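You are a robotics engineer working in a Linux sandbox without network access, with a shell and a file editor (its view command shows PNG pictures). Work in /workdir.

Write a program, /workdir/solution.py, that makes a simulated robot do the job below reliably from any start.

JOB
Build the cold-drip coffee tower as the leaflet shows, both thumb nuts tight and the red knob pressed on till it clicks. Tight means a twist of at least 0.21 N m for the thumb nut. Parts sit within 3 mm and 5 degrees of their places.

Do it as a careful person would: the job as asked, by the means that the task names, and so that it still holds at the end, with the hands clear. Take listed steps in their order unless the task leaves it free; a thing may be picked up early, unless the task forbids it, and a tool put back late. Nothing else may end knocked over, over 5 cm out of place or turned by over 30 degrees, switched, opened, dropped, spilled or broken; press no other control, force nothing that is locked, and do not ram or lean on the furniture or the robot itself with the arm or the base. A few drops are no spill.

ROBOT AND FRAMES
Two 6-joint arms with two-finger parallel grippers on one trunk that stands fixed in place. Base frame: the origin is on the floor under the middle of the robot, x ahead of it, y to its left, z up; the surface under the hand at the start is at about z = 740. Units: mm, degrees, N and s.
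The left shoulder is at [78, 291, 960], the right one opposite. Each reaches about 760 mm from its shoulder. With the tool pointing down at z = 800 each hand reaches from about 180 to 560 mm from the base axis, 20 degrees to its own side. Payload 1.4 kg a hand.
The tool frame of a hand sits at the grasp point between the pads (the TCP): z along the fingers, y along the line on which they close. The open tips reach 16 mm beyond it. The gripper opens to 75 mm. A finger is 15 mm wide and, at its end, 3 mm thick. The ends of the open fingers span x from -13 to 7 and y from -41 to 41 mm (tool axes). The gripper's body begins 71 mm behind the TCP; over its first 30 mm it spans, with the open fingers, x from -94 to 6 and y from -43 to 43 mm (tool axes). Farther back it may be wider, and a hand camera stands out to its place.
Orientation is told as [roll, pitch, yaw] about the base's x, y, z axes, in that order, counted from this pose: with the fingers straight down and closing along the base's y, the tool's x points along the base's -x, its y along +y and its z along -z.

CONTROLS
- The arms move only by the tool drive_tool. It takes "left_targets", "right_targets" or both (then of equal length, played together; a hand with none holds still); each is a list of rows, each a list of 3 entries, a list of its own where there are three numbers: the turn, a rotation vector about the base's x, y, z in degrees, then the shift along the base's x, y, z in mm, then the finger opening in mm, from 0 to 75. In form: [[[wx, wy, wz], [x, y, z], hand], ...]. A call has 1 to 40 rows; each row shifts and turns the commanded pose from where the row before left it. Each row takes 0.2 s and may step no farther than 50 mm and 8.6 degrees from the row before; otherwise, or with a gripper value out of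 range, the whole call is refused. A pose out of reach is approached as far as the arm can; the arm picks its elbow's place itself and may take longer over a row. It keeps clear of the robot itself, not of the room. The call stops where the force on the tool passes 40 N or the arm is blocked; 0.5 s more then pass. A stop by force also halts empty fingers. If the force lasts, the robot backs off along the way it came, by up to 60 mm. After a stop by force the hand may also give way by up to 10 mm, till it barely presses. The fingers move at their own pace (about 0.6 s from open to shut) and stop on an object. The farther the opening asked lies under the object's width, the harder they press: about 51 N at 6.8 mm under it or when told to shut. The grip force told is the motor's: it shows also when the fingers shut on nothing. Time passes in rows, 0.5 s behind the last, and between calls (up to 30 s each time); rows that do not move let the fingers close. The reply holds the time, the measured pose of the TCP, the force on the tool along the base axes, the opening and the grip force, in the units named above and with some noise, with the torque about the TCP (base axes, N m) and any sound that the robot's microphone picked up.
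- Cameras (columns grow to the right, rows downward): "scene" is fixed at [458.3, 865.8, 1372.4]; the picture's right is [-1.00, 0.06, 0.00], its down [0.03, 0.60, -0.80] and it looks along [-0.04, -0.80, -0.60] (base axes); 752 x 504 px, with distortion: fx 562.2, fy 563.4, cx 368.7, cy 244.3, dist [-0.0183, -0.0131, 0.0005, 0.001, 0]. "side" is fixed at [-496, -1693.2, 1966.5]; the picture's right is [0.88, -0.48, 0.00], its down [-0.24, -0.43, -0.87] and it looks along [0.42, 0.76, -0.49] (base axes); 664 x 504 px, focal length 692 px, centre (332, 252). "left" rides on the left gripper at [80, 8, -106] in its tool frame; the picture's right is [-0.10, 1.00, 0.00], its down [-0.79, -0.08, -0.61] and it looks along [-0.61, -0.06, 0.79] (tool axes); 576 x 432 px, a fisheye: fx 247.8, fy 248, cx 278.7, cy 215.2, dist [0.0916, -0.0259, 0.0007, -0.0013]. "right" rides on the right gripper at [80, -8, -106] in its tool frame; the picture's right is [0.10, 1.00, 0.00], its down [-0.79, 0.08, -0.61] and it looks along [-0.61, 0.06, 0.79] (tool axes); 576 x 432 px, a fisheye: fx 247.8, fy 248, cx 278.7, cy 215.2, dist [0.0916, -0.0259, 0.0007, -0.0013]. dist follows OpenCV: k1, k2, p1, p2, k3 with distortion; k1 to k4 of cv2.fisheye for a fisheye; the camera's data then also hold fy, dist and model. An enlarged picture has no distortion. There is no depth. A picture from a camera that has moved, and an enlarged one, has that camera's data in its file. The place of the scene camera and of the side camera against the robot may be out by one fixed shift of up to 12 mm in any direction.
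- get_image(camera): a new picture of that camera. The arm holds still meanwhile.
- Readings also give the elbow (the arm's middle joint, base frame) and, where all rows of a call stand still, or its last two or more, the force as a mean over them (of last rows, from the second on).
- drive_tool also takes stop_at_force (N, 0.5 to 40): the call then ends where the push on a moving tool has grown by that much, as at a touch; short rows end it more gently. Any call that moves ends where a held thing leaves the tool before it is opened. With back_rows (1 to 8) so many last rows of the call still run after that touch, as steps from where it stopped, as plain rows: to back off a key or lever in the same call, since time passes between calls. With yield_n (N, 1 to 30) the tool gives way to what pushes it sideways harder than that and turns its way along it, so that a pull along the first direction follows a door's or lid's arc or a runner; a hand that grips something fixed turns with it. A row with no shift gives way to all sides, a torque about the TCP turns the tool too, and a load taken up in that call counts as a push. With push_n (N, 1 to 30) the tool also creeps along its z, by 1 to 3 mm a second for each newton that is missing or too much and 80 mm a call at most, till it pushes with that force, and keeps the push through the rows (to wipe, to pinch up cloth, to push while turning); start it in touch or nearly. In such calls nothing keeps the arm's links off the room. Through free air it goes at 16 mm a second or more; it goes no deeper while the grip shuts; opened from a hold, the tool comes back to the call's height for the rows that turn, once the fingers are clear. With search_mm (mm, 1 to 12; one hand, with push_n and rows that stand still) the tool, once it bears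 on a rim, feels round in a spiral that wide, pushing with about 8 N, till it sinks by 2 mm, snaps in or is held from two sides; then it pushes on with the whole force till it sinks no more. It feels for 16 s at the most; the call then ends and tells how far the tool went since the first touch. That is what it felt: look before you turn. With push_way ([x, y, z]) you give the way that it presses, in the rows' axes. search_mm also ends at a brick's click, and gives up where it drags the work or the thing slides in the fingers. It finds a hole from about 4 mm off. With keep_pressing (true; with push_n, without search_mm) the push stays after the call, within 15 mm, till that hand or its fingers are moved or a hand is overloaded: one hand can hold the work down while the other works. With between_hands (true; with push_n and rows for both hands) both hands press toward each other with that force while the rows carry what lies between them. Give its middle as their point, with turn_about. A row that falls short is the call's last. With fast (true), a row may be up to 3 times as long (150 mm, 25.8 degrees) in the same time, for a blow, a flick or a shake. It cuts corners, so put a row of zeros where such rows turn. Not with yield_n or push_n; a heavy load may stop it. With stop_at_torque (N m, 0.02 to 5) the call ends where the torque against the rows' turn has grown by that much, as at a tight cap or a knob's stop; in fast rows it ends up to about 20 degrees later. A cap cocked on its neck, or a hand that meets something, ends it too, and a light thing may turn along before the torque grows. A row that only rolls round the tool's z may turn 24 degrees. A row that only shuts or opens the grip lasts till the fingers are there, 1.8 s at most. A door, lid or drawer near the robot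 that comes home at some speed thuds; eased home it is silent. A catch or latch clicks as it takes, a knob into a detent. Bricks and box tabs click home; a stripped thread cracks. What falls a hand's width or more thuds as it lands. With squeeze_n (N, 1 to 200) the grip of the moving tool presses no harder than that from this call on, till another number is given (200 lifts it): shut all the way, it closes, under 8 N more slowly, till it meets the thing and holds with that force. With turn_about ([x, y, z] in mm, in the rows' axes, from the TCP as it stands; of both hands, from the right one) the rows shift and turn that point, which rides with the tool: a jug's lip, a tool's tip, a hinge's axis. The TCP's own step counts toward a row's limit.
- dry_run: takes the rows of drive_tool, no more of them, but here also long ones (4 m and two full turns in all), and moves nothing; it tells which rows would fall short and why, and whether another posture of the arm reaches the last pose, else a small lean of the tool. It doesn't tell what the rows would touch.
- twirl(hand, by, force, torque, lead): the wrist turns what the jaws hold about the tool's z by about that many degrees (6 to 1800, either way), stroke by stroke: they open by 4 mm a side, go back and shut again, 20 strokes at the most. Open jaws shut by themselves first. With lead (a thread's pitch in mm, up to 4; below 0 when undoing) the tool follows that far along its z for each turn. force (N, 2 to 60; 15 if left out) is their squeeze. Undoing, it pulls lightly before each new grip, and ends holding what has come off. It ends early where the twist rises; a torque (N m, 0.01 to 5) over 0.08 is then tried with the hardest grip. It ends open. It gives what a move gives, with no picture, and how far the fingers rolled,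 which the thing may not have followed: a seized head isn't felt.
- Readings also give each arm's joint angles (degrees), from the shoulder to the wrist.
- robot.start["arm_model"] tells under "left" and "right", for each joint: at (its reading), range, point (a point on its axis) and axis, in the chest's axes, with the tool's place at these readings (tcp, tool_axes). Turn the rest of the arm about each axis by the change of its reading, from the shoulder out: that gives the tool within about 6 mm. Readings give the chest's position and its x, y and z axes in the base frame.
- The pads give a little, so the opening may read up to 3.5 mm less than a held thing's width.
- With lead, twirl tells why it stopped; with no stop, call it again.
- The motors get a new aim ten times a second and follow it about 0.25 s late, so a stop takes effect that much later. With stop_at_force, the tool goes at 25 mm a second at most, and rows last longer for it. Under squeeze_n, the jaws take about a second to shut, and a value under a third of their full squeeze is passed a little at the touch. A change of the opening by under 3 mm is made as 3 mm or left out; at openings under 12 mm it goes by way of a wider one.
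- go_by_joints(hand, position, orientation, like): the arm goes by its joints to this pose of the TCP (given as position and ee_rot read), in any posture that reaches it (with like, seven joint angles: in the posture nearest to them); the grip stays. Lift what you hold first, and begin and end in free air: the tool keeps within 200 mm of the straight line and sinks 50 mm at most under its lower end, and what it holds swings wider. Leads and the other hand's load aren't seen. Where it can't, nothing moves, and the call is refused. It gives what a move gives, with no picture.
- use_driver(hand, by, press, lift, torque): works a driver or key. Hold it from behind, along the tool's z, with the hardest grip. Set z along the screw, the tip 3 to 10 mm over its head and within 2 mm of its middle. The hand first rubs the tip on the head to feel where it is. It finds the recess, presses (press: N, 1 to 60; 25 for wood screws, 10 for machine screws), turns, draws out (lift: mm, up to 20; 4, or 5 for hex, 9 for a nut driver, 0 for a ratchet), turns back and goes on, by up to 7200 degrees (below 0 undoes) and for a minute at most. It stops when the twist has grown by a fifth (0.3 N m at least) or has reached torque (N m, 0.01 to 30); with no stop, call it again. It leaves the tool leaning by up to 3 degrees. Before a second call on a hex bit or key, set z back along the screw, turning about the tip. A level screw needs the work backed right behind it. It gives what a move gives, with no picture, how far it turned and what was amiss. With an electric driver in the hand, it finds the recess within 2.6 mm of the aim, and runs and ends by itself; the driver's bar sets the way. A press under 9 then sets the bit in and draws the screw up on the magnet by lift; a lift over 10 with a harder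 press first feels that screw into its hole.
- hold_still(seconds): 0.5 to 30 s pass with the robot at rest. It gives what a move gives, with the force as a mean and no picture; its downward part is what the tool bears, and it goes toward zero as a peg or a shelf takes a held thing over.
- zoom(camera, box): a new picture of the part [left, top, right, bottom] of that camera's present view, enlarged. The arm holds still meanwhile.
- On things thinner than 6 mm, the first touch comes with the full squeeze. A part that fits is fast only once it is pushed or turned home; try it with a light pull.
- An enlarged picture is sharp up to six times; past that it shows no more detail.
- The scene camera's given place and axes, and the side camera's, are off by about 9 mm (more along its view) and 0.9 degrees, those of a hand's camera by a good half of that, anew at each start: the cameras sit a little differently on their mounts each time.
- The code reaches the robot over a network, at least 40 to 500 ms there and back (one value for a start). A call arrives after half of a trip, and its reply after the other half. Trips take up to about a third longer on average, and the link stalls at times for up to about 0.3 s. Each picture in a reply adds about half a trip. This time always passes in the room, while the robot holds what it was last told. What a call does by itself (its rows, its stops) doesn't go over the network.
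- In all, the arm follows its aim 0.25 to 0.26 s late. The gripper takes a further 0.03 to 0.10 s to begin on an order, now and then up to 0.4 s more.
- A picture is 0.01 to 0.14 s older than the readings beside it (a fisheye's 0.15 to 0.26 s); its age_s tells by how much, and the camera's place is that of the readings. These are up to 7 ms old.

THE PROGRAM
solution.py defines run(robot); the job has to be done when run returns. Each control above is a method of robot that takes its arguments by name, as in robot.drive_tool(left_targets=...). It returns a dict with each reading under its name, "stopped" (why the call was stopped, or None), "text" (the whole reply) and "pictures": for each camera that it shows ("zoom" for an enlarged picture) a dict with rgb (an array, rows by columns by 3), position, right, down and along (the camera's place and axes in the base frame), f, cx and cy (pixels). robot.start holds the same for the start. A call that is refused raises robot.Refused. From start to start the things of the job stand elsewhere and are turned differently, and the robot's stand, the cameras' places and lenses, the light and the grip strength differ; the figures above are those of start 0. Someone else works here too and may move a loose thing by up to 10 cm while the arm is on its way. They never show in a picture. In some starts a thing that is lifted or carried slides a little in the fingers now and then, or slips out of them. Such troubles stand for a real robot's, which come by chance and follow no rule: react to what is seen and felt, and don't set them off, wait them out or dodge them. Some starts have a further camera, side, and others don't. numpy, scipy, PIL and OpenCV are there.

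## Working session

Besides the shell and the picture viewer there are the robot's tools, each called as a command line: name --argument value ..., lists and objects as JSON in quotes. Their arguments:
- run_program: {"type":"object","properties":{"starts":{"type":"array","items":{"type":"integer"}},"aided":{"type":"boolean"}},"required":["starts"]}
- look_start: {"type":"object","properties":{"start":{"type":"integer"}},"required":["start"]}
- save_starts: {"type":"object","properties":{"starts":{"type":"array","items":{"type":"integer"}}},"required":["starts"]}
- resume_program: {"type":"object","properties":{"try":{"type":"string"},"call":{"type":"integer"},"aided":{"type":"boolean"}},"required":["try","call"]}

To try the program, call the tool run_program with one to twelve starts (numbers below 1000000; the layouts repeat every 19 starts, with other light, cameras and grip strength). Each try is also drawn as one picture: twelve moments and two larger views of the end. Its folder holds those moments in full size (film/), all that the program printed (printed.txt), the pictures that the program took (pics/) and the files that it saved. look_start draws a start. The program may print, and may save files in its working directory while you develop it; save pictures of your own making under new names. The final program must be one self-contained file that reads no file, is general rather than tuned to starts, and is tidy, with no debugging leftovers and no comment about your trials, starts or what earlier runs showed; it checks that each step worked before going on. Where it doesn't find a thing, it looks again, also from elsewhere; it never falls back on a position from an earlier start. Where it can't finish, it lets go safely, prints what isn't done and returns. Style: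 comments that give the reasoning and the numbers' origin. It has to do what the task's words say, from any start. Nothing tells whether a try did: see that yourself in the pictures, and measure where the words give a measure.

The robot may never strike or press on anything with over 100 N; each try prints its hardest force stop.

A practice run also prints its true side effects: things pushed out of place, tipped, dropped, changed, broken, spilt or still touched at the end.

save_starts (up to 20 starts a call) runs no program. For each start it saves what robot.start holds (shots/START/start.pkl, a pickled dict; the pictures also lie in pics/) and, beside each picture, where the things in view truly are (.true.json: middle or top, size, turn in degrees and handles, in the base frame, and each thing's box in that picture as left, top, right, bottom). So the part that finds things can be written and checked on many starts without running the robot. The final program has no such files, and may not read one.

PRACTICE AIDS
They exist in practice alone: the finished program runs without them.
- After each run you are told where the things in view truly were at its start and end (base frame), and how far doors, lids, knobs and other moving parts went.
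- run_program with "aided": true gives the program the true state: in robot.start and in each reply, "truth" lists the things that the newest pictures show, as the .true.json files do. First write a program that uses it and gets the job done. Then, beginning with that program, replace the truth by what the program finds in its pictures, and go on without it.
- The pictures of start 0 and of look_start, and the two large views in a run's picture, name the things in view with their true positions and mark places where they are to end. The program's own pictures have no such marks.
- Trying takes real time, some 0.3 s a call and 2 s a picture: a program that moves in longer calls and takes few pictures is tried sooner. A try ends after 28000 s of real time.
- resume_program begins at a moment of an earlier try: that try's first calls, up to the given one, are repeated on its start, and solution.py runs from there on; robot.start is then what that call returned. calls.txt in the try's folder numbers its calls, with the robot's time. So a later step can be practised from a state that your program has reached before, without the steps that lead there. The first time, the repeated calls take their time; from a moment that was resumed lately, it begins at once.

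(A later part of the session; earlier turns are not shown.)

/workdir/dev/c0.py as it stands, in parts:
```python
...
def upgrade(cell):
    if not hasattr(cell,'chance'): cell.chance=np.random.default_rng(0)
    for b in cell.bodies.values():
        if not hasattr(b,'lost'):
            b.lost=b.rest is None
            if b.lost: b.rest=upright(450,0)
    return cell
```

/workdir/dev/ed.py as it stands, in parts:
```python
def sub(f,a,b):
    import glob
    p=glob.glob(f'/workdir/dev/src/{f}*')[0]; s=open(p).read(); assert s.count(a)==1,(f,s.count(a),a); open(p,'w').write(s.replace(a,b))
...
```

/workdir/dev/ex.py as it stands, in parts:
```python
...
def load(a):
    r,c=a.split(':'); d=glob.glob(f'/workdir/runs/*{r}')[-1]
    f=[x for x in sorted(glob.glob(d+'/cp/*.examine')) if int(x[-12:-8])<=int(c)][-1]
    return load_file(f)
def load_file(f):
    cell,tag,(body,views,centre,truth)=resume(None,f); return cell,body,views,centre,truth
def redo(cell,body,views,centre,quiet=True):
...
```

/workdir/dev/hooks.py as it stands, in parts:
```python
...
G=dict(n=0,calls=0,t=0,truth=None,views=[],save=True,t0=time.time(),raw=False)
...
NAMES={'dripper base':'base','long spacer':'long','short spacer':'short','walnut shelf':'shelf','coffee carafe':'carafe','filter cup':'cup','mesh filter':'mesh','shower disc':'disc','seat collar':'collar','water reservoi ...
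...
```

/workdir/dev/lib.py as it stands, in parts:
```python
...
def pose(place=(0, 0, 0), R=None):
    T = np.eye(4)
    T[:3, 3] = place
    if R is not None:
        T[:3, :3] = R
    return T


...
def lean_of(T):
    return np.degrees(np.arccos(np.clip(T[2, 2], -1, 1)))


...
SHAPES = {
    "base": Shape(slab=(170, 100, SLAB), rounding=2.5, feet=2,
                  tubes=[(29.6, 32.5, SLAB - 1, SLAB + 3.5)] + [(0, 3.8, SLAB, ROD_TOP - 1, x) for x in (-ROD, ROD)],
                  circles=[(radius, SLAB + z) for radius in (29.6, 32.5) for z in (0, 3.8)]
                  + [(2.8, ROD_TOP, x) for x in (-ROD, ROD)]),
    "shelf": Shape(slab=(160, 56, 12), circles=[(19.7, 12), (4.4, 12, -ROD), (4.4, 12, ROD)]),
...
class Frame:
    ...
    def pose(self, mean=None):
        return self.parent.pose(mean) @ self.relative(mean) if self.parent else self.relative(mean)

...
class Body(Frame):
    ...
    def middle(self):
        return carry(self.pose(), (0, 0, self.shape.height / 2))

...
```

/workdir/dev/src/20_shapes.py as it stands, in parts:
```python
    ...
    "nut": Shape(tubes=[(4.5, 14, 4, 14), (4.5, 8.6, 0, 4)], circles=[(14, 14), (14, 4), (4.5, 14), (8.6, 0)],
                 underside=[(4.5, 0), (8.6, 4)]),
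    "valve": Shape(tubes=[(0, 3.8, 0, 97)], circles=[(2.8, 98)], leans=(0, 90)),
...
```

View /workdir/pics/m.png

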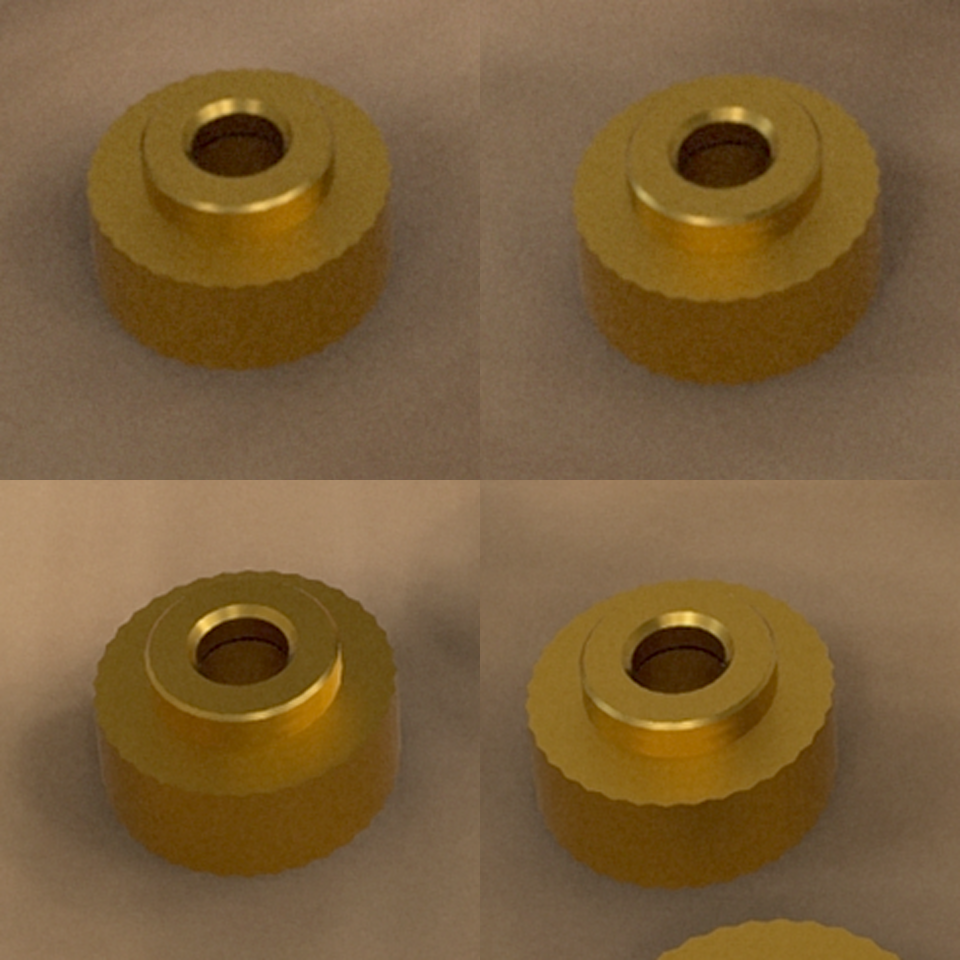

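```bash
cd /workdir/dev; cat > exl.py <<'E'
from ex import *
G['verbose']=0
for f in sorted(glob.glob('/workdir/runs/*/cp/*.examine')):
    try:
        cell,body,views,centre,truth=load_file(f)
    except Exception as e:
        print(f,'ERR',repr(e)[:60]); continue
    tr=[(np.round(np.linalg.norm(np.array(t['centre'])-centre)),t['tilt']) for t in truth if NAMES.get(t['name'])==body.kind]
    print(f.split('/')[3][-11:]+':'+str(int(f[-12:-8])),body.name,len(views),sorted(tr)[:1])
E
python3 exl.py | awk '{printf "%s | ", $0; if (NR%2==0) print ""}'; ls /workdir/runs | tail -5; cat c0.py
```

```text
/workdir/runs/031_start10/cp/0062.examine ERR ValueError('not enough values to unpack (expected 4, got 3)' | /workdir/runs/031_start10/cp/0066.examine ERR ValueError('not enough values to unpack (expected 4, got 3)' | 
/workdir/runs/031_start10/cp/0071.examine ERR ValueError('not enough values to unpack (expected 4, got 3)' | /workdir/runs/031_start10/cp/0076.examine ERR ValueError('not enough values to unpack (expected 4, got 3)' | 
/workdir/runs/031_start10/cp/0096.examine ERR ValueError('not enough values to unpack (expected 4, got 3)' | /workdir/runs/031_start3/cp/0061.examine ERR ValueError('not enough values to unpack (expected 4, got 3)' | 
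/workdir/runs/031_start3/cp/0077.examine ERR ValueError('not enough values to unpack (expected 4, got 3)' | /workdir/runs/031_start3/cp/0087.examine ERR ValueError('not enough values to unpack (expected 4, got 3)' | 
/workdir/runs/031_start3/cp/0097.examine ERR ValueError('not enough values to unpack (expected 4, got 3)' | /workdir/runs/031_start3/cp/0153.examine ERR ValueError('not enough values to unpack (expected 4, got 3)' | 
/workdir/runs/031_start3/cp/0212.examine ERR ValueError('not enough values to unpack (expected 4, got 3)' | /workdir/runs/031_start3/cp/0217.examine ERR ValueError('not enough values to unpack (expected 4, got 3)' | 
/workdir/runs/031_start3/cp/0221.examine ERR ValueError('not enough values to unpack (expected 4, got 3)' | /workdir/runs/031_start3/cp/0223.examine ERR ValueError('not enough values to unpack (expected 4, got 3)' | 
/workdir/runs/031_start3/cp/0227.examine ERR ValueError('not enough values to unpack (expected 4, got 3)' | /workdir/runs/031_start3/cp/0231.examine ERR ValueError('not enough values to unpack (expected 4, got 3)' | 
/workdir/runs/031_start3/cp/0235.examine ERR ValueError('not enough values to unpack (expected 4, got 3)' | /workdir/runs/031_start3/cp/0239.examine ERR ValueError('not enough values to unpack (expected 4, got 3)' | 
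/workdir/runs/031_start3/cp/0243.examine ERR ValueError('not enough values to unpack (expected 4, got 3)' | /workdir/runs/031_start3/cp/0248.examine ERR ValueError('not enough values to unpack (expected 4, got 3)' | 
/workdir/runs/031_start3/cp/0250.examine ERR ValueError('not enough values to unpack (expected 4, got 3)' | /workdir/runs/031_start3/cp/0255.examine ERR ValueError('not enough values to unpack (expected 4, got 3)' | 
/workdir/runs/031_start3/cp/0257.examine ERR ValueError('not enough values to unpack (expected 4, got 3)' | /workdir/runs/031_start3/cp/0262.examine ERR ValueError('not enough values to unpack (expected 4, got 3)' | 
/workdir/runs/031_start3/cp/0266.examine ERR ValueError('not enough values to unpack (expected 4, got 3)' | /workdir/runs/031_start3/cp/0270.examine ERR ValueError('not enough values to unpack (expected 4, got 3)' | 
/workdir/runs/031_start3/cp/0272.examine ERR ValueError('not enough values to unpack (expected 4, got 3)' | /workdir/runs/031_start3/cp/0279.examine ERR ValueError('not enough values to unpack (expected 4, got 3)' | 
/workdir/runs/031_start3/cp/0285.examine ERR ValueError('not enough values to unpack (expected 4, got 3)' | /workdir/runs/031_start3/cp/0287.examine ERR ValueError('not enough values to unpack (expected 4, got 3)' | 
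/workdir/runs/031_start3/cp/0291.examine ERR ValueError('not enough values to unpack (expected 4, got 3)' | /workdir/runs/031_start3/cp/0293.examine ERR ValueError('not enough values to unpack (expected 4, got 3)' | 
/workdir/runs/031_start3/cp/0297.examine ERR ValueError('not enough values to unpack (expected 4, got 3)' | /workdir/runs/031_start3/cp/0303.examine ERR ValueError('not enough values to unpack (expected 4, got 3)' | 
/workdir/runs/031_start3/cp/0311.examine ERR ValueError('not enough values to unpack (expected 4, got 3)' | /workdir/runs/031_start3/cp/0313.examine ERR ValueError('not enough values to unpack (expected 4, got 3)' | 
/workdir/runs/031_start3/cp/0319.examine ERR ValueError('not enough values to unpack (expected 4, got 3)' | /workdir/runs/031_start3/cp/0323.examine ERR ValueError('not enough values to unpack (expected 4, got 3)' | 
/workdir/runs/031_start3/cp/0328.examine ERR ValueError('not enough values to unpack (expected 4, got 3)' | /workdir/runs/031_start3/cp/0333.examine ERR ValueError('not enough values to unpack (expected 4, got 3)' | 
/workdir/runs/031_start3/cp/0337.examine ERR ValueError('not enough values to unpack (expected 4, got 3)' | /workdir/runs/031_start3/cp/0341.examine ERR ValueError('not enough values to unpack (expected 4, got 3)' | 
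/workdir/runs/031_start3/cp/0345.examine ERR ValueError('not enough values to unpack (expected 4, got 3)' | /workdir/runs/031_start3/cp/0349.examine ERR ValueError('not enough values to unpack (expected 4, got 3)' | 
/workdir/runs/031_start3/cp/0354.examine ERR ValueError('not enough values to unpack (expected 4, got 3)' | /workdir/runs/031_start3/cp/0358.examine ERR ValueError('not enough values to unpack (expected 4, got 3)' | 
/workdir/runs/031_start3/cp/0362.examine ERR ValueError('not enough values to unpack (expected 4, got 3)' | /workdir/runs/031_start3/cp/0366.examine ERR ValueError('not enough values to unpack (expected 4, got 3)' | 
/workdir/runs/031_start3/cp/0370.examine ERR ValueError('not enough values to unpack (expected 4, got 3)' | /workdir/runs/031_start3/cp/0372.examine ERR ValueError('not enough values to unpack (expected 4, got 3)' | 
/workdir/runs/031_start3/cp/0376.examine ERR ValueError('not enough values to unpack (expected 4, got 3)' | /workdir/runs/031_start3/cp/0378.examine ERR ValueError('not enough values to unpack (expected 4, got 3)' | 
/workdir/runs/031_start3/cp/0382.examine ERR ValueError('not enough values to unpack (expected 4, got 3)' | /workdir/runs/031_start3/cp/0384.examine ERR ValueError('not enough values to unpack (expected 4, got 3)' | 
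/workdir/runs/031_start3/cp/0389.examine ERR ValueError('not enough values to unpack (expected 4, got 3)' | /workdir/runs/031_start3/cp/0393.examine ERR ValueError('not enough values to unpack (expected 4, got 3)' | 
/workdir/runs/031_start3/cp/0397.examine ERR ValueError('not enough values to unpack (expected 4, got 3)' | /workdir/runs/031_start3/cp/0402.examine ERR ValueError('not enough values to unpack (expected 4, got 3)' | 
/workdir/runs/031_start3/cp/0404.examine ERR ValueError('not enough values to unpack (expected 4, got 3)' | /workdir/runs/031_start3/cp/0408.examine ERR ValueError('not enough values to unpack (expected 4, got 3)' | 
/workdir/runs/031_start3/cp/0410.examine ERR ValueError('not enough values to unpack (expected 4, got 3)' | /workdir/runs/031_start3/cp/0414.examine ERR ValueError('not enough values to unpack (expected 4, got 3)' | 
/workdir/runs/031_start3/cp/0418.examine ERR ValueError('not enough values to unpack (expected 4, got 3)' | /workdir/runs/031_start3/cp/0422.examine ERR ValueError('not enough values to unpack (expected 4, got 3)' | 
/workdir/runs/031_start3/cp/0429.examine ERR ValueError('not enough values to unpack (expected 4, got 3)' | /workdir/runs/031_start3/cp/0450.examine ERR ValueError('not enough values to unpack (expected 4, got 3)' | 
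/workdir/runs/031_start5/cp/0059.examine ERR ValueError('not enough values to unpack (expected 4, got 3)' | /workdir/runs/031_start5/cp/0082.examine ERR ValueError('not enough values to unpack (expected 4, got 3)' | 
/workdir/runs/031_start5/cp/0100.examine ERR ValueError('not enough values to unpack (expected 4, got 3)' | /workdir/runs/031_start5/cp/0116.examine ERR ValueError('not enough values to unpack (expected 4, got 3)' | 
/workdir/runs/031_start5/cp/0118.examine ERR ValueError('not enough values to unpack (expected 4, got 3)' | /workdir/runs/031_start5/cp/0120.examine ERR ValueError('not enough values to unpack (expected 4, got 3)' | 
/workdir/runs/031_start5/cp/0124.examine ERR ValueError('not enough values to unpack (expected 4, got 3)' | /workdir/runs/031_start5/cp/0128.examine ERR ValueError('not enough values to unpack (expected 4, got 3)' | 
/workdir/runs/031_start5/cp/0130.examine ERR ValueError('not enough values to unpack (expected 4, got 3)' | /workdir/runs/031_start5/cp/0134.examine ERR ValueError('not enough values to unpack (expected 4, got 3)' | 
/workdir/runs/031_start5/cp/0136.examine ERR ValueError('not enough values to unpack (expected 4, got 3)' | /workdir/runs/031_start5/cp/0138.examine ERR ValueError('not enough values to unpack (expected 4, got 3)' | 
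/workdir/runs/031_start5/cp/0142.examine ERR ValueError('not enough values to unpack (expected 4, got 3)' | /workdir/runs/031_start5/cp/0147.examine ERR ValueError('not enough values to unpack (expected 4, got 3)' | 
/workdir/runs/031_start5/cp/0152.examine ERR ValueError('not enough values to unpack (expected 4, got 3)' | /workdir/runs/031_start5/cp/0154.examine ERR ValueError('not enough values to unpack (expected 4, got 3)' | 
/workdir/runs/031_start5/cp/0159.examine ERR ValueError('not enough values to unpack (expected 4, got 3)' | /workdir/runs/031_start5/cp/0162.examine ERR ValueError('not enough values to unpack (expected 4, got 3)' | 
/workdir/runs/031_start5/cp/0172.examine ERR ValueError('not enough values to unpack (expected 4, got 3)' | /workdir/runs/031_start5/cp/0174.examine ERR ValueError('not enough values to unpack (expected 4, got 3)' | 
032_start0:53 carafe 2 [(np.float64(6.0), 0)] | 032_start0:125 long 2 2 [(np.float64(12.0), 0)] | 
032_start0:795 nut 2 2 [(np.float64(10.0), 0)] | 032_start20:203 carafe 2 [(np.float64(5.0), 0)] | 
032_start21:493 shelf 2 2 [(np.float64(1.0), 0)] | 032_start21:510 shelf 2 2 [(np.float64(2.0), 0)] | 
032_start21:847 nut 2 2 [(np.float64(264.0), 0)] | 032_start26:166 long 2 2 [(np.float64(6.0), 90)] | 
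032_start28:1057 reservoir 2 [(np.float64(8.0), 57)] | 032_start29:1118 knob 2 [] | 
032_start30:252 carafe 2 [(np.float64(7.0), 0)] | 032_start30:670 collar 2 [(np.float64(13.0), 0)] | 
032_start30:1288 nut 2 2 [(np.float64(10.0), 0)] | 032_start30:1623 nut 2 2 [(np.float64(10.0), 0)] | 
032_start30:1956 nut 2 2 [(np.float64(8.0), 0)] | 032_start30:2307 nut 2 2 [(np.float64(11.0), 0)] | 
032_start31:60 disc 2 [(np.float64(9.0), 0)] | 032_start31:149 long 2 2 [(np.float64(9.0), 0)] | 
032_start31:1007 nut 1 2 [(np.float64(256.0), 0)] | 032_start31:1011 nut 1 2 [(np.float64(202.0), 0)] | 
032_start31:1016 nut 1 2 [(np.float64(241.0), 0)] | 032_start31:1022 nut 1 2 [(np.float64(190.0), 0)] | 
032_start31:1054 nut 1 2 [(np.float64(232.0), 0)] | 032_start31:1058 nut 1 2 [(np.float64(345.0), 0)] | 
032_start31:1063 nut 1 2 [(np.float64(192.0), 0)] | 032_start31:1067 nut 1 2 [(np.float64(400.0), 0)] | 
032_start31:1073 nut 1 2 [(np.float64(367.0), 0)] | 032_start31:1078 nut 1 2 [(np.float64(696.0), 0)] | 
032_start31:1082 nut 1 2 [(np.float64(707.0), 0)] | 032_start31:1083 nut 1 0 [(np.float64(488.0), 0)] | 
032_start31:1090 nut 1 2 [(np.float64(303.0), 0)] | 032_start31:1095 nut 1 2 [(np.float64(319.0), 0)] | 
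032_start31:1100 nut 1 2 [(np.float64(695.0), 0)] | 032_start31:1108 nut 1 2 [(np.float64(712.0), 0)] | 
032_start31:1112 nut 1 2 [(np.float64(684.0), 0)] | 032_start31:1116 nut 1 2 [(np.float64(708.0), 0)] | 
032_start31:1144 nut 1 2 [(np.float64(203.0), 0)] | 032_start31:1156 nut 1 2 [(np.float64(220.0), 0)] | 
032_start31:1160 nut 1 2 [(np.float64(272.0), 0)] | 032_start31:1165 nut 1 2 [(np.float64(399.0), 0)] | 
032_start31:1169 nut 1 2 [(np.float64(208.0), 0)] | 032_start31:1173 nut 1 2 [(np.float64(467.0), 0)] | 
032_start31:1178 nut 1 2 [(np.float64(693.0), 0)] | 032_start31:1179 nut 1 0 [(np.float64(496.0), 0)] | 
032_start31:1183 nut 1 2 [(np.float64(326.0), 0)] | 032_start31:1190 nut 1 2 [(np.float64(303.0), 0)] | 
032_start31:1195 nut 1 2 [(np.float64(698.0), 0)] | 032_start31:1199 nut 1 2 [(np.float64(386.0), 0)] | 
032_start31:1204 nut 1 2 [(np.float64(321.0), 0)] | 032_start31:1212 nut 1 2 [(np.float64(424.0), 0)] | 
032_start31:1216 nut 1 2 [(np.float64(410.0), 0)] | 032_start31:1231 nut 1 2 [(np.float64(204.0), 0)] | 
032_start31:1236 nut 1 2 [(np.float64(190.0), 0)] | 032_start31:1260 nut 1 2 [(np.float64(229.0), 0)] | 
032_start31:1264 nut 1 2 [(np.float64(274.0), 0)] | 032_start31:1268 nut 1 2 [(np.float64(703.0), 0)] | 
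032_start31:1273 nut 1 2 [(np.float64(192.0), 0)] | 032_start31:1278 nut 1 2 [(np.float64(693.0), 0)] | 
032_start31:1283 nut 1 2 [(np.float64(468.0), 0)] | 032_start31:1287 nut 1 2 [(np.float64(358.0), 0)] | 
032_start31:1288 nut 1 0 [(np.float64(488.0), 0)] | 032_start31:1292 nut 1 2 [(np.float64(698.0), 0)] | 
032_start31:1297 nut 1 2 [(np.float64(319.0), 0)] | 032_start31:1305 nut 1 2 [(np.float64(412.0), 0)] | 
032_start31:1310 nut 1 2 [(np.float64(316.0), 0)] | 032_start31:1327 nut 1 2 [(np.float64(205.0), 0)] | 
032_start31:1354 nut 1 2 [(np.float64(190.0), 0)] | 032_start31:1359 nut 1 2 [(np.float64(228.0), 0)] | 
032_start31:1363 nut 1 2 [(np.float64(703.0), 0)] | 032_start31:1368 nut 1 2 [(np.float64(397.0), 0)] | 
032_start31:1372 nut 1 2 [(np.float64(192.0), 0)] | 032_start31:1373 nut 1 0 [(np.float64(491.0), 0)] | 
032_start31:1377 nut 1 2 [(np.float64(333.0), 0)] | 032_start31:1381 nut 1 2 [(np.float64(280.0), 0)] | 
032_start31:1385 nut 1 2 [(np.float64(693.0), 0)] | 032_start31:1389 nut 1 2 [(np.float64(707.0), 0)] | 
032_start31:1397 nut 1 2 [(np.float64(301.0), 0)] | 032_start31:1401 nut 1 2 [(np.float64(376.0), 0)] | 
032_start31:1406 nut 1 2 [(np.float64(319.0), 0)] | 032_start31:1411 nut 1 2 [(np.float64(443.0), 0)] | 
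032_start31:1415 nut 1 2 [(np.float64(575.0), 0)] | 032_start31:1423 nut 1 2 [(np.float64(599.0), 0)] | 
032_start31:1445 nut 1 2 [(np.float64(220.0), 0)] | 032_start31:1456 nut 1 2 [(np.float64(204.0), 0)] | 
032_start31:1468 nut 1 2 [(np.float64(276.0), 0)] | 032_start31:1473 nut 1 2 [(np.float64(189.0), 0)] | 
032_start31:1478 nut 1 2 [(np.float64(703.0), 0)] | 032_start31:1483 nut 1 2 [(np.float64(401.0), 0)] | 
032_start31:1488 nut 1 2 [(np.float64(693.0), 0)] | 032_start31:1489 nut 1 0 [(np.float64(496.0), 0)] | 
032_start31:1493 nut 1 2 [(np.float64(263.0), 0)] | 032_start31:1497 nut 1 2 [(np.float64(328.0), 0)] | 
032_start31:1501 nut 1 2 [(np.float64(466.0), 0)] | 032_start31:1506 nut 1 2 [(np.float64(516.0), 0)] | 
032_start31:1510 nut 1 2 [(np.float64(568.0), 0)] | 032_start31:1514 nut 1 2 [(np.float64(374.0), 0)] | 
032_start31:1518 nut 1 2 [(np.float64(707.0), 0)] | 032_start31:1523 nut 1 2 [(np.float64(321.0), 0)] | 
032_start31:1531 nut 1 2 [(np.float64(425.0), 0)] | 032_start31:1535 nut 1 2 [(np.float64(408.0), 0)] | 
032_start31:1550 nut 1 2 [(np.float64(203.0), 0)] | 032_start31:1574 nut 1 2 [(np.float64(190.0), 0)] | 
032_start31:1579 nut 1 2 [(np.float64(229.0), 0)] | 032_start31:1583 nut 1 2 [(np.float64(270.0), 0)] | 
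032_start31:1587 nut 1 2 [(np.float64(708.0), 0)] | 032_start31:1592 nut 1 2 [(np.float64(192.0), 0)] | 
032_start31:1596 nut 1 2 [(np.float64(358.0), 0)] | 032_start31:1597 nut 1 0 [(np.float64(491.0), 0)] | 
032_start31:1601 nut 1 2 [(np.float64(693.0), 0)] | 032_start31:1606 nut 1 2 [(np.float64(468.0), 0)] | 
< truncated lines 99-197 >
...58)] | 037_start27:1047 carafe 2 [(np.float64(526.0), 58)] | 
037_start27:1052 carafe 2 [(np.float64(423.0), 58)] | 037_start27:1056 carafe 2 [(np.float64(68.0), 58)] | 
037_start27:1064 carafe 2 [(np.float64(46.0), 58)] | 037_start27:1072 carafe 2 [(np.float64(307.0), 58)] | 
037_start27:1084 carafe 2 [(np.float64(504.0), 58)] | 037_start27:1103 carafe 2 [(np.float64(481.0), 58)] | 
037_start27:1108 carafe 2 [(np.float64(744.0), 58)] | 037_start27:1112 carafe 2 [(np.float64(735.0), 58)] | 
037_start27:1116 carafe 2 [(np.float64(476.0), 58)] | 037_start27:1121 carafe 2 [(np.float64(449.0), 58)] | 
037_start27:1125 carafe 2 [(np.float64(273.0), 58)] | 037_start27:1130 carafe 2 [(np.float64(722.0), 58)] | 
037_start27:1134 carafe 2 [(np.float64(738.0), 58)] | 037_start27:1138 carafe 2 [(np.float64(728.0), 58)] | 
037_start27:1143 carafe 2 [(np.float64(335.0), 58)] | 037_start27:1147 carafe 2 [(np.float64(338.0), 58)] | 
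037_start27:1153 carafe 2 [(np.float64(343.0), 58)] | 037_start27:1159 carafe 2 [(np.float64(332.0), 58)] | 
037_start27:1164 carafe 2 [(np.float64(327.0), 58)] | 037_start27:1168 carafe 2 [(np.float64(250.0), 58)] | 
037_start27:1173 carafe 2 [(np.float64(577.0), 58)] | 037_start27:1178 carafe 2 [(np.float64(102.0), 58)] | 
037_start27:1182 carafe 2 [(np.float64(256.0), 58)] | 037_start27:1187 carafe 2 [(np.float64(712.0), 58)] | 
037_start27:1192 carafe 2 [(np.float64(216.0), 58)] | 037_start27:1197 carafe 2 [(np.float64(479.0), 58)] | 
037_start27:1202 carafe 2 [(np.float64(426.0), 58)] | 037_start27:1206 carafe 2 [(np.float64(68.0), 58)] | 
037_start27:1210 carafe 2 [(np.float64(136.0), 58)] | 037_start27:1215 carafe 2 [(np.float64(529.0), 58)] | 
037_start27:1219 carafe 2 [(np.float64(501.0), 58)] | 037_start27:1226 carafe 2 [(np.float64(461.0), 58)] | 
037_start27:1234 carafe 2 [(np.float64(360.0), 58)] | 037_start27:1238 carafe 2 [(np.float64(319.0), 58)] | 
037_start27:1248 carafe 2 [(np.float64(453.0), 58)] | 037_start27:1252 carafe 2 [(np.float64(477.0), 58)] | 
037_start27:1262 carafe 2 [(np.float64(307.0), 58)] | 037_start27:1290 carafe 2 [(np.float64(480.0), 58)] | 
037_start27:1294 carafe 2 [(np.float64(732.0), 58)] | 037_start27:1299 carafe 2 [(np.float64(396.0), 58)] | 
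037_start27:1303 carafe 2 [(np.float64(273.0), 58)] | 037_start27:1308 carafe 2 [(np.float64(764.0), 58)] | 
037_start27:1313 carafe 2 [(np.float64(381.0), 58)] | 037_start27:1318 carafe 2 [(np.float64(729.0), 58)] | 
037_start27:1323 carafe 2 [(np.float64(340.0), 58)] | 037_start27:1327 carafe 2 [(np.float64(361.0), 58)] | 
037_start27:1332 carafe 2 [(np.float64(734.0), 58)] | 037_start27:1337 carafe 2 [(np.float64(341.0), 58)] | 
037_start27:1342 carafe 2 [(np.float64(517.0), 58)] | 037_start27:1347 carafe 2 [(np.float64(269.0), 58)] | 
037_start27:1352 carafe 2 [(np.float64(720.0), 58)] | 037_start27:1357 carafe 2 [(np.float64(102.0), 58)] | 
037_start27:1361 carafe 2 [(np.float64(254.0), 58)] | 037_start27:1365 carafe 2 [(np.float64(256.0), 58)] | 
037_start27:1370 carafe 2 [(np.float64(540.0), 58)] | 037_start27:1374 carafe 2 [(np.float64(512.0), 58)] | 
037_start27:1378 carafe 2 [(np.float64(451.0), 58)] | 037_start27:1383 carafe 2 [(np.float64(779.0), 58)] | 
037_start27:1388 carafe 2 [(np.float64(426.0), 58)] | 037_start27:1392 carafe 2 [(np.float64(133.0), 58)] | 
037_start27:1397 carafe 2 [(np.float64(489.0), 58)] | 037_start27:1402 carafe 2 [(np.float64(171.0), 58)] | 
037_start27:1410 carafe 2 [(np.float64(298.0), 58)] | 037_start27:1414 carafe 2 [(np.float64(285.0), 58)] | 
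037_start27:1418 carafe 2 [(np.float64(255.0), 58)] | 037_start27:1422 carafe 2 [(np.float64(111.0), 58)] | 
037_start27:1434 carafe 2 [(np.float64(451.0), 58)] | 037_start27:1438 carafe 2 [(np.float64(479.0), 58)] | 
037_start27:1454 carafe 2 [(np.float64(463.0), 58)] | 037_start27:1465 carafe 2 [(np.float64(480.0), 58)] | 
037_start27:1470 carafe 2 [(np.float64(397.0), 58)] | 037_start27:1475 carafe 2 [(np.float64(761.0), 58)] | 
037_start27:1480 carafe 2 [(np.float64(376.0), 58)] | 037_start27:1484 carafe 2 [(np.float64(340.0), 58)] | 
037_start27:1489 carafe 2 [(np.float64(729.0), 58)] | 037_start27:1495 carafe 2 [(np.float64(343.0), 58)] | 
037_start27:1501 carafe 2 [(np.float64(332.0), 58)] | 037_start27:1506 carafe 2 [(np.float64(95.0), 58)] | 
037_start27:1510 carafe 2 [(np.float64(408.0), 58)] | 037_start27:1515 carafe 2 [(np.float64(451.0), 58)] | 
037_start27:1520 carafe 2 [(np.float64(216.0), 58)] | 037_start27:1524 carafe 2 [(np.float64(300.0), 58)] | 
037_start27:1528 carafe 2 [(np.float64(426.0), 58)] | 037_start27:1532 carafe 2 [(np.float64(205.0), 58)] | 
037_start27:1536 carafe 2 [(np.float64(250.0), 58)] | 037_start27:1540 carafe 2 [(np.float64(271.0), 58)] | 
037_start27:1544 carafe 2 [(np.float64(65.0), 58)] | 037_start27:1552 carafe 2 [(np.float64(44.0), 58)] | 
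037_start27:1556 carafe 2 [(np.float64(87.0), 58)] | 037_start27:1560 carafe 2 [(np.float64(170.0), 58)] | 
037_start27:1568 carafe 2 [(np.float64(309.0), 58)] | 037_start27:1595 carafe 2 [(np.float64(477.0), 58)] | 
037_start27:1599 carafe 2 [(np.float64(453.0), 58)] | 037_start27:1604 carafe 2 [(np.float64(738.0), 58)] | 
037_start27:1608 carafe 2 [(np.float64(744.0), 58)] | 037_start27:1612 carafe 2 [(np.float64(478.0), 58)] | 
037_start27:1616 carafe 2 [(np.float64(524.0), 58)] | 037_start27:1620 carafe 2 [(np.float64(738.0), 58)] | 
037_start27:1625 carafe 2 [(np.float64(275.0), 58)] | 037_start27:1629 carafe 2 [(np.float64(340.0), 58)] | 
037_start27:1634 carafe 2 [(np.float64(733.0), 58)] | 037_start27:1639 carafe 2 [(np.float64(327.0), 58)] | 
037_start27:1643 carafe 2 [(np.float64(265.0), 58)] | 037_start27:1648 carafe 2 [(np.float64(722.0), 58)] | 
037_start27:1653 carafe 2 [(np.float64(341.0), 58)] | 037_start27:1659 carafe 2 [(np.float64(343.0), 58)] | 
037_start27:1664 carafe 2 [(np.float64(377.0), 58)] | 037_start27:1668 carafe 2 [(np.float64(88.0), 58)] | 
037_start27:1673 carafe 2 [(np.float64(571.0), 58)] | 037_start27:1678 carafe 2 [(np.float64(254.0), 58)] | 
037_start27:1682 carafe 2 [(np.float64(254.0), 58)] | 037_start27:1686 carafe 2 [(np.float64(240.0), 58)] | 
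037_start27:1690 carafe 2 [(np.float64(216.0), 58)] | 037_start27:1695 carafe 2 [(np.float64(778.0), 58)] | 
037_start27:1699 carafe 2 [(np.float64(620.0), 58)] | 037_start27:1704 carafe 2 [(np.float64(426.0), 58)] | 
037_start27:1708 carafe 2 [(np.float64(65.0), 58)] | 037_start27:1713 carafe 2 [(np.float64(526.0), 58)] | 
037_start27:1718 carafe 2 [(np.float64(136.0), 58)] | 037_start27:1723 carafe 2 [(np.float64(501.0), 58)] | 
037_start27:1728 carafe 2 [(np.float64(500.0), 58)] | 037_start31:1143 reservoir 2 [(np.float64(7.0), 0)] | 
037_start5:549 collar 2 [(np.float64(3.0), 0)] | 037_start5:619 nut 1 2 [(np.float64(267.0), 0)] | 
039_start14:128 long 2 2 [(np.float64(4.0), 0)] | 039_start14:1356 knob 2 [] | 
039_start18:493 shelf 2 2 [(np.float64(4.0), 0)] | 039_start18:550 collar 2 [(np.float64(4.0), 0)] | 
039_start18:1085 lid 2 [(np.float64(5.0), 0)] | 039_start26:258 long 1 2 [(np.float64(18.0), 0)] | 
039_start26:262 long 1 2 [(np.float64(147.0), 0)] | 039_start26:268 long 1 2 [(np.float64(57.0), 0)] | 
039_start26:272 long 1 2 [(np.float64(173.0), 0)] | 039_start26:317 long 1 2 [(np.float64(362.0), 0)] | 
039_start26:321 long 1 2 [(np.float64(391.0), 0)] | 039_start26:326 long 1 2 [(np.float64(182.0), 0)] | 
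039_start26:330 long 1 2 [(np.float64(156.0), 0)] | 039_start26:334 long 1 2 [(np.float64(124.0), 0)] | 
039_start26:340 long 1 2 [(np.float64(268.0), 0)] | 039_start26:345 long 1 2 [(np.float64(280.0), 0)] | 
039_start26:349 long 1 2 [(np.float64(293.0), 0)] | 039_start26:353 long 1 2 [(np.float64(128.0), 0)] | 
039_start26:358 long 1 2 [(np.float64(208.0), 0)] | 039_start26:362 long 1 2 [(np.float64(364.0), 0)] | 
039_start26:366 long 1 2 [(np.float64(426.0), 0)] | 039_start26:370 long 1 2 [(np.float64(379.0), 0)] | 
039_start26:374 long 1 2 [(np.float64(50.0), 0)] | 039_start26:378 long 1 2 [(np.float64(328.0), 0)] | 
039_start26:383 long 1 2 [(np.float64(355.0), 0)] | 039_start26:387 long 1 2 [(np.float64(320.0), 0)] | 
039_start26:391 long 1 2 [(np.float64(83.0), 0)] | 039_start26:396 long 1 2 [(np.float64(478.0), 0)] | 
039_start27:977 reservoir 2 [(np.float64(33.0), 0)] | 039_start27:1085 lid 2 [(np.float64(8.0), 0)] | 
039_start3:298 shelf 1 2 [(np.float64(5.0), 0)] | 039_start30:1270 knob 2 [] | 
039_start30:1277 knob 2 [] | 039_start30:1282 knob 2 [] | 
039_start30:1302 knob 2 [] | 039_start30:1330 knob 2 [] | 
039_start30:1334 knob 2 [] | 039_start30:1339 knob 2 [] | 
039_start30:1343 knob 2 [] | 039_start30:1347 knob 2 [] | 
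039_start30:1351 knob 2 [] | 039_start30:1356 knob 2 [] | 
039_start30:1361 knob 2 [] | 039_start30:1365 knob 2 [] | 
039_start30:1370 knob 2 [] | 039_start30:1375 knob 2 [] | 
039_start30:1379 knob 2 [] | 039_start30:1384 knob 2 [] | 
039_start30:1388 knob 2 [] | 039_start30:1393 knob 2 [] | 
039_start30:1398 knob 2 [] | 039_start30:1402 knob 2 [] | 
039_start30:1407 knob 2 [] | 039_start30:1411 knob 2 [] | 
039_start30:1419 knob 2 [] | 039_start30:1423 knob 2 [] | 
039_start30:1447 knob 2 [] | 039_start40:280 carafe 2 [(np.float64(6.0), 0)] | 
042_start26:258 long 1 2 [(np.float64(6.0), 0)] | 043_start32:99 lid 2 [(np.float64(8.0), 0)] | 
043_start32:787 nut 2 2 [(np.float64(259.0), 0)] | 043_start32:1035 valve 2 [(np.float64(85.0), 0)] | 
043_start32:1039 valve 2 [(np.float64(56.0), 0)] | 043_start32:1045 valve 2 [(np.float64(127.0), 0)] | 
043_start32:1049 valve 2 [(np.float64(101.0), 0)] | 043_start32:1053 valve 2 [(np.float64(46.0), 0)] | 
043_start38:786 nut 2 2 [(np.float64(9.0), 0)] | 043_start42:271 shelf 1 2 [(np.float64(3.0), 0)] | 
043_start43:1022 lid 2 [(np.float64(4.0), 0)] | 043_start44:256 shelf 1 2 [(np.float64(9.0), 0)] | 
043_start48:395 mesh 2 [(np.float64(4.0), 0)] | 043_start50:337 shelf 1 2 [(np.float64(11.0), 0)] | 
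043_start50:552 short 1 2 [(np.float64(7.0), 0)] | 043_start50:732 nut 1 2 [(np.float64(10.0), 0)] | 
043_start55:472 short 2 2 [(np.float64(363.0), 0)] | 043_start55:476 short 2 2 [(np.float64(344.0), 0)] | 
043_start55:480 short 2 2 [(np.float64(24.0), 0)] | 043_start55:521 short 2 2 [(np.float64(351.0), 0)] | 
043_start55:525 short 2 2 [(np.float64(278.0), 0)] | 043_start55:529 short 2 2 [(np.float64(446.0), 0)] | 
043_start55:566 short 2 2 [(np.float64(299.0), 0)] | 043_start55:570 short 2 2 [(np.float64(286.0), 0)] | 
043_start55:577 short 2 2 [(np.float64(302.0), 0)] | 043_start55:581 short 2 2 [(np.float64(279.0), 0)] | 
043_start55:585 short 2 2 [(np.float64(294.0), 0)] | 043_start55:620 short 2 2 [(np.float64(279.0), 0)] | 
043_start55:624 short 2 2 [(np.float64(250.0), 0)] | 043_start55:629 short 2 2 [(np.float64(254.0), 0)] | 
043_start55:667 short 2 2 [(np.float64(287.0), 0)] | 043_start55:671 short 2 2 [(np.float64(279.0), 0)] | 
043_start55:675 short 2 2 [(np.float64(394.0), 0)] | 043_start55:679 short 2 2 [(np.float64(446.0), 0)] | 
045_start60:65 nut 2 2 [(np.float64(50.0), 0)] | 045_start61:61 reservoir 2 [(np.float64(9.0), 101)] | 
045_start62:63 cup 2 [(np.float64(1.0), 180)] | 045_start62:121 long 2 2 [(np.float64(1.0), 0)] | 
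045_start62:140 knob 2 [] | 045_start62:201 carafe 2 [(np.float64(31.0), 90)] | 
045_start62:205 carafe 2 [(np.float64(49.0), 90)] | 045_start62:209 carafe 2 [(np.float64(92.0), 90)] | 
045_start62:216 carafe 2 [(np.float64(60.0), 90)] | 045_start62:221 carafe 2 [(np.float64(73.0), 90)] | 
045_start62:225 carafe 2 [(np.float64(14.0), 90)] | 045_start62:237 carafe 2 [(np.float64(360.0), 90)] | 
045_start62:244 carafe 2 [(np.float64(356.0), 90)] | 045_start62:248 carafe 2 [(np.float64(385.0), 90)] | 
045_start62:252 carafe 2 [(np.float64(365.0), 90)] | 045_start62:256 carafe 2 [(np.float64(389.0), 90)] | 
045_start62:260 carafe 2 [(np.float64(425.0), 90)] | 045_start62:267 carafe 2 [(np.float64(334.0), 90)] | 
045_start62:286 carafe 2 [(np.float64(168.0), 90)] | 045_start62:308 long 1 2 [(np.float64(4.0), 90)] | 
045_start63:61 shelf 1 2 [(np.float64(20.0), 11)] | 045_start63:104 short 1 2 [(np.float64(27.0), 90)] | 
045_start63:146 short 1 2 [(np.float64(5.0), 90)] | 045_start64:61 short 2 2 [(np.float64(6.0), 90)] | 
045_start64:118 nut 1 2 [(np.float64(181.0), 0)] | 045_start64:238 nut 2 2 [(np.float64(2.0), 180)] | 
045_start64:294 cup 2 [(np.float64(153.0), 68)] | 045_start64:299 cup 2 [(np.float64(18.0), 68)] | 
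045_start64:404 cup 2 [(np.float64(104.0), 68)] | 045_start64:409 cup 2 [(np.float64(76.0), 68)] | 
045_start64:416 cup 2 [(np.float64(90.0), 68)] | 045_start64:422 cup 2 [(np.float64(103.0), 68)] | 
045_start64:429 cup 2 [(np.float64(109.0), 68)] | 045_start64:436 cup 2 [(np.float64(153.0), 68)] | 
045_start64:440 cup 2 [(np.float64(145.0), 68)] | 045_start64:463 reservoir 2 [(np.float64(43.0), 0)] | 
045_start65:60 shelf 2 2 [(np.float64(13.0), 18)] | 045_start65:95 nut 2 2 [(np.float64(12.0), 0)] | 
045_start65:121 long 1 2 [(np.float64(10.0), 90)] | 045_start65:183 reservoir 2 [(np.float64(10.0), 0)] | 
045_start65:203 reservoir 2 [(np.float64(110.0), 90)] | 045_start65:207 reservoir 2 [(np.float64(139.0), 90)] | 
045_start65:211 reservoir 2 [(np.float64(35.0), 90)] | 045_start65:273 cup 2 [(np.float64(10.0), 0)] | 
045_start66:60 mesh 2 [(np.float64(7.0), 0)] | 045_start66:79 knob 2 [] | 
045_start66:103 nut 2 2 [(np.float64(3.0), 180)] | 045_start66:124 long 1 2 [(np.float64(3.0), 0)] | 
045_start66:146 disc 2 [(np.float64(10.0), 23)] | 045_start67:60 mesh 2 [(np.float64(6.0), 126)] | 
045_start67:122 carafe 2 [(np.float64(215.0), 80)] | 045_start67:126 carafe 2 [(np.float64(162.0), 80)] | 
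045_start67:130 carafe 2 [(np.float64(232.0), 80)] | 045_start67:134 carafe 2 [(np.float64(189.0), 80)] | 
045_start67:138 carafe 2 [(np.float64(11.0), 80)] | 045_start63
045_start64
045_start65
045_start66
045_start67
import sys,glob; sys.path.insert(0,'/workdir/dev')
from hooks import *
G['save']=False
def cp(run,n=None):
    fs=sorted(glob.glob(glob.glob(f'/workdir/runs/*{run}')[-1]+'/cp/*.pkl'))
    f=fs[-1] if n is None else [x for x in fs if int(x[-8:-4])<=n][-1]
    return resume(None,f)
def detail(room,T,opening=None):
    arm=room.arm; out={}
    for b in arm.cell.things():
        r=Room(arm,[x for x in arm.cell.things() if x is not b],alone=True); r.hulls=[]; c=r.clearance(T,opening)
        if c<30: out[b.name]=round(float(c),1)
    r=Room(arm,arm.cell.things()); r.hulls=[]; out['other']=round(float(r.clearance(T,opening)),1)
    for i,h in enumerate(arm.cell.fixtures):
        r=Room(arm,arm.cell.things(),alone=True); r.hulls=[h]; c=r.clearance(T,opening)
        if c<30: out[f'fix{i}']=round(float(c),1)
    return out
def upgrade(cell):
    if not hasattr(cell,'chance'): cell.chance=np.random.default_rng(0)
    for b in cell.bodies.values():
        if not hasattr(b,'lost'):
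            b.lost=b.rest is None
            if b.lost: b.rest=upright(450,0)
    return cell
```

```bash
cd /workdir/dev; cat > exr.py <<'E'
"""exr.py [kinds] : regression over saved examinations"""
from ex import *
import pickle,os
G['verbose']=0
if not os.path.exists('exlist.pkl'):
    L=[]
    for f in sorted(glob.glob('/workdir/runs/*/cp/*.examine')):
        if '031_' in f: continue
        try: cell,body,views,centre,truth=load_file(f)
        except Exception as e: continue
        tr=sorted([(np.linalg.norm(np.array(t['centre'])-centre),t['tilt'],t['centre']) for t in truth if NAMES.get(t['name'])==body.kind])
        if len(views): L.append((f,body.kind,tr[0] if tr else None))
    pickle.dump(L,open('exlist.pkl','wb'))
L=pickle.load(open('exlist.pkl','rb'))
kinds=[a for a in sys.argv[1:] if a[0]!='-']
if '-neg' in sys.argv: L=[x for x in L if x[2] and x[2][0]>70][::int(os.environ.get('ST',12))]
else: L=[x for x in L if (x[2] and x[2][0]<33) or '045_start60' in x[0] or ('045_start64' in x[0] and x[1]=='nut')]
if kinds: L=[x for x in L if x[1] in kinds]
part=os.environ.get('PART'); 
if part: L=L[int(part)::2]
good=0
for f,kind,tr in L:
    cell,body,views,centre,truth=load_file(f); upgrade(cell)
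    ok=redo(cell,body,views,centre,'-v' not in sys.argv)
    name=f.split('/')[3][-11:]+':'+str(int(f[-12:-8])); lean=lean_of(body.pose()); d=np.linalg.norm(body.middle()-tr[2])
    if '-neg' in sys.argv: right=not ok
    else: right=ok and d<14 and (abs(lean-tr[1])<12 or (kind in('long','short') and abs(180-lean-tr[1])<12))
    good+=right
    if not right or '-a' in sys.argv: print(name,body.name,'found',ok,'off',round(d),'lean',round(lean),'true',tr[1],'' if right else 'XX',body.middle().round())
print(good,'of',len(L))
E
python3 - <<'E'
import sys; sys.path.insert(0,'/workdir/dev')
from ed import *
sub('20_shapes.py','underside=[(4.5, 0), (8.6, 4)]','underside=[(4.2, 1), (5.2, 0)]')
E
python3 build.py; time python3 exr.py nut -a
```

```text
Traceback (most recent call last):
  File "/workdir/dev/exr.py", line 24, in <module>
    ok=redo(cell,body,views,centre,'-v' not in sys.argv)
  File "/workdir/dev/ex.py", line 17, in redo
    try: return examine(cell,body,pose(centre-(0,0,body.shape.height/2)))
                ~~~~~~~^^^^^^^^^^^^^^^^^^^^^^^^^^^^^^^^^^^^^^^^^^^^^^^^^^
  File "/workdir/dev/lib.py", line 2023, in examine
    found = sightings(cell, body, view, centre, 30, 1.5)
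  File "/workdir/dev/lib.py", line 1966, in sightings
    back, wood, places = inverse(view.camera.pose()), wood_tint(view), grounds(cell, body, view, centre, reach, pitch)
                                                      ~~~~~~~~~^^^^^^
  File "/workdir/dev/lib.py", line 823, in wood_tint
    tints = tint(view.image()[::6, ::6]).reshape(-1, 3)
                 ~~~~~~~~~~^^
TypeError: 'numpy.ndarray' object is not callable

real	0m2.166s
user	0m0.764s
sys	0m0.834s
```

```bash
cd /workdir/dev; python3 - <<'E'
s=open('exr.py').read()
s=s.replace("upgrade(cell)\n","upgrade(cell)\n    for v in views: v.__dict__.pop('image',None); v.__dict__.pop('softened',None)\n    for b in cell.bodies.values(): b.shape=SHAPES.get(b.kind,b.shape)\n")
open('exr.py','w').write(s)
E
time python3 exr.py nut -a; grep -n "def resume" -A22 hooks.py
```

```text
98:def resume(robot,path):
99-    cell,tag,extra,G['calls'],G['n']=pickle.load(open(path,'rb')); cell.robot=robot; G['cell']=cell
100-    for b in cell.bodies.values(): b.shape=SHAPES[b.kind]
101-    return cell,tag,extra
102-def dev_steps(cell,names,tries=1):
103-    import traceback
104-    for name in names:
105-        for i in range(tries):
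106-            checkpoint(cell,name)
107-            try:
108-                if name=='base':
109-                    if not at_site(cell): move_base(cell)
110-                else: mount(cell,name)
111-                log('DONE',name,cell.bodies[name].middle(),'truth',tinfo(name.split()[0]),'base',tinfo('base')); break
112-            except Trouble as e:
113-                log('TROUBLE',name,e)
114-                if i==tries-1 or any(a.held for a in cell.arms): checkpoint(cell,'trouble'); return
115-
116-def dev_run(robot,raw=False,cpfile=None,steps=None):
117-    """the real run(), with truth in the log"""
118-    robot=Wrap(robot); G['verbose']=0; G['raw']=raw
119-    _log=log
120-    def lg(*a):Traceback (most recent call last):
  File "/workdir/dev/exr.py", line 26, in <module>
    ok=redo(cell,body,views,centre,'-v' not in sys.argv)
  File "/workdir/dev/ex.py", line 17, in redo
    try: return examine(cell,body,pose(centre-(0,0,body.shape.height/2)))
                ~~~~~~~^^^^^^^^^^^^^^^^^^^^^^^^^^^^^^^^^^^^^^^^^^^^^^^^^^
  File "/workdir/dev/lib.py", line 2023, in examine
    found = sightings(cell, body, view, centre, 30, 1.5)
  File "/workdir/dev/lib.py", line 1966, in sightings
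    back, wood, places = inverse(view.camera.pose()), wood_tint(view), grounds(cell, body, view, centre, reach, pitch)
                                                      ~~~~~~~~~^^^^^^
  File "/workdir/dev/lib.py", line 823, in wood_tint
    tints = tint(view.image()[::6, ::6]).reshape(-1, 3)
                 ~~~~~~~~~~^^
  File "/workdir/dev/lib.py", line 697, in image
    return blurred(np.log(self.rgb.astype(np.float32) + 16), 0.8)
                          ^^^^^^^^
AttributeError: 'View' object has no attribute 'rgb'

real	0m0.258s
user	0m0.399s
sys	0m0.039s
```

```bash
cd /workdir/dev; python3 - <<'E'
s=open('exr.py').read()
s=s.replace("    for v in views: v.__dict__.pop('image',None); v.__dict__.pop('softened',None)\n","    for v in views:\n        v.__dict__.pop('softened',None)\n        if 'image' in v.__dict__: v.image=(lambda a: lambda: a)(v.image)\n")
open('exr.py','w').write(s)
E
time python3 exr.py nut -a
```

```text
032_start0:795 nut 2 found True off 14 lean 0 true 0  [497.  90. 747.]
032_start30:1288 nut 2 found True off 9 lean 0 true 0  [ 420. -121.  747.]
032_start30:1623 nut 2 found True off 9 lean 0 true 0  [ 421. -122.  747.]
032_start30:1956 nut 2 found True off 9 lean 0 true 0  [ 421. -119.  747.]
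032_start30:2307 nut 2 found True off 8 lean 0 true 0  [ 422. -120.  747.]
043_start38:786 nut 2 found True off 10 lean 0 true 0  [587. 454. 747.]
043_start50:732 nut 1 found True off 9 lean 0 true 0  [306. 329. 747.]
045_start60:65 nut 2 found True off 50 lean 179 true 0 XX [328.  40. 748.]
045_start64:118 nut 1 found True off 182 lean 46 true 0 XX [471. 261. 754.]
045_start64:238 nut 2 found True off 1 lean 180 true 180  [431. 280. 748.]
045_start65:95 nut 2 found True off 15 lean 0 true 0 XX [177. 189. 747.]
045_start66:103 nut 2 found True off 5 lean 180 true 180  [363. 109. 748.]
9 of 12
real	0m10.218s
user	0m15.893s
sys	0m0.172s
```

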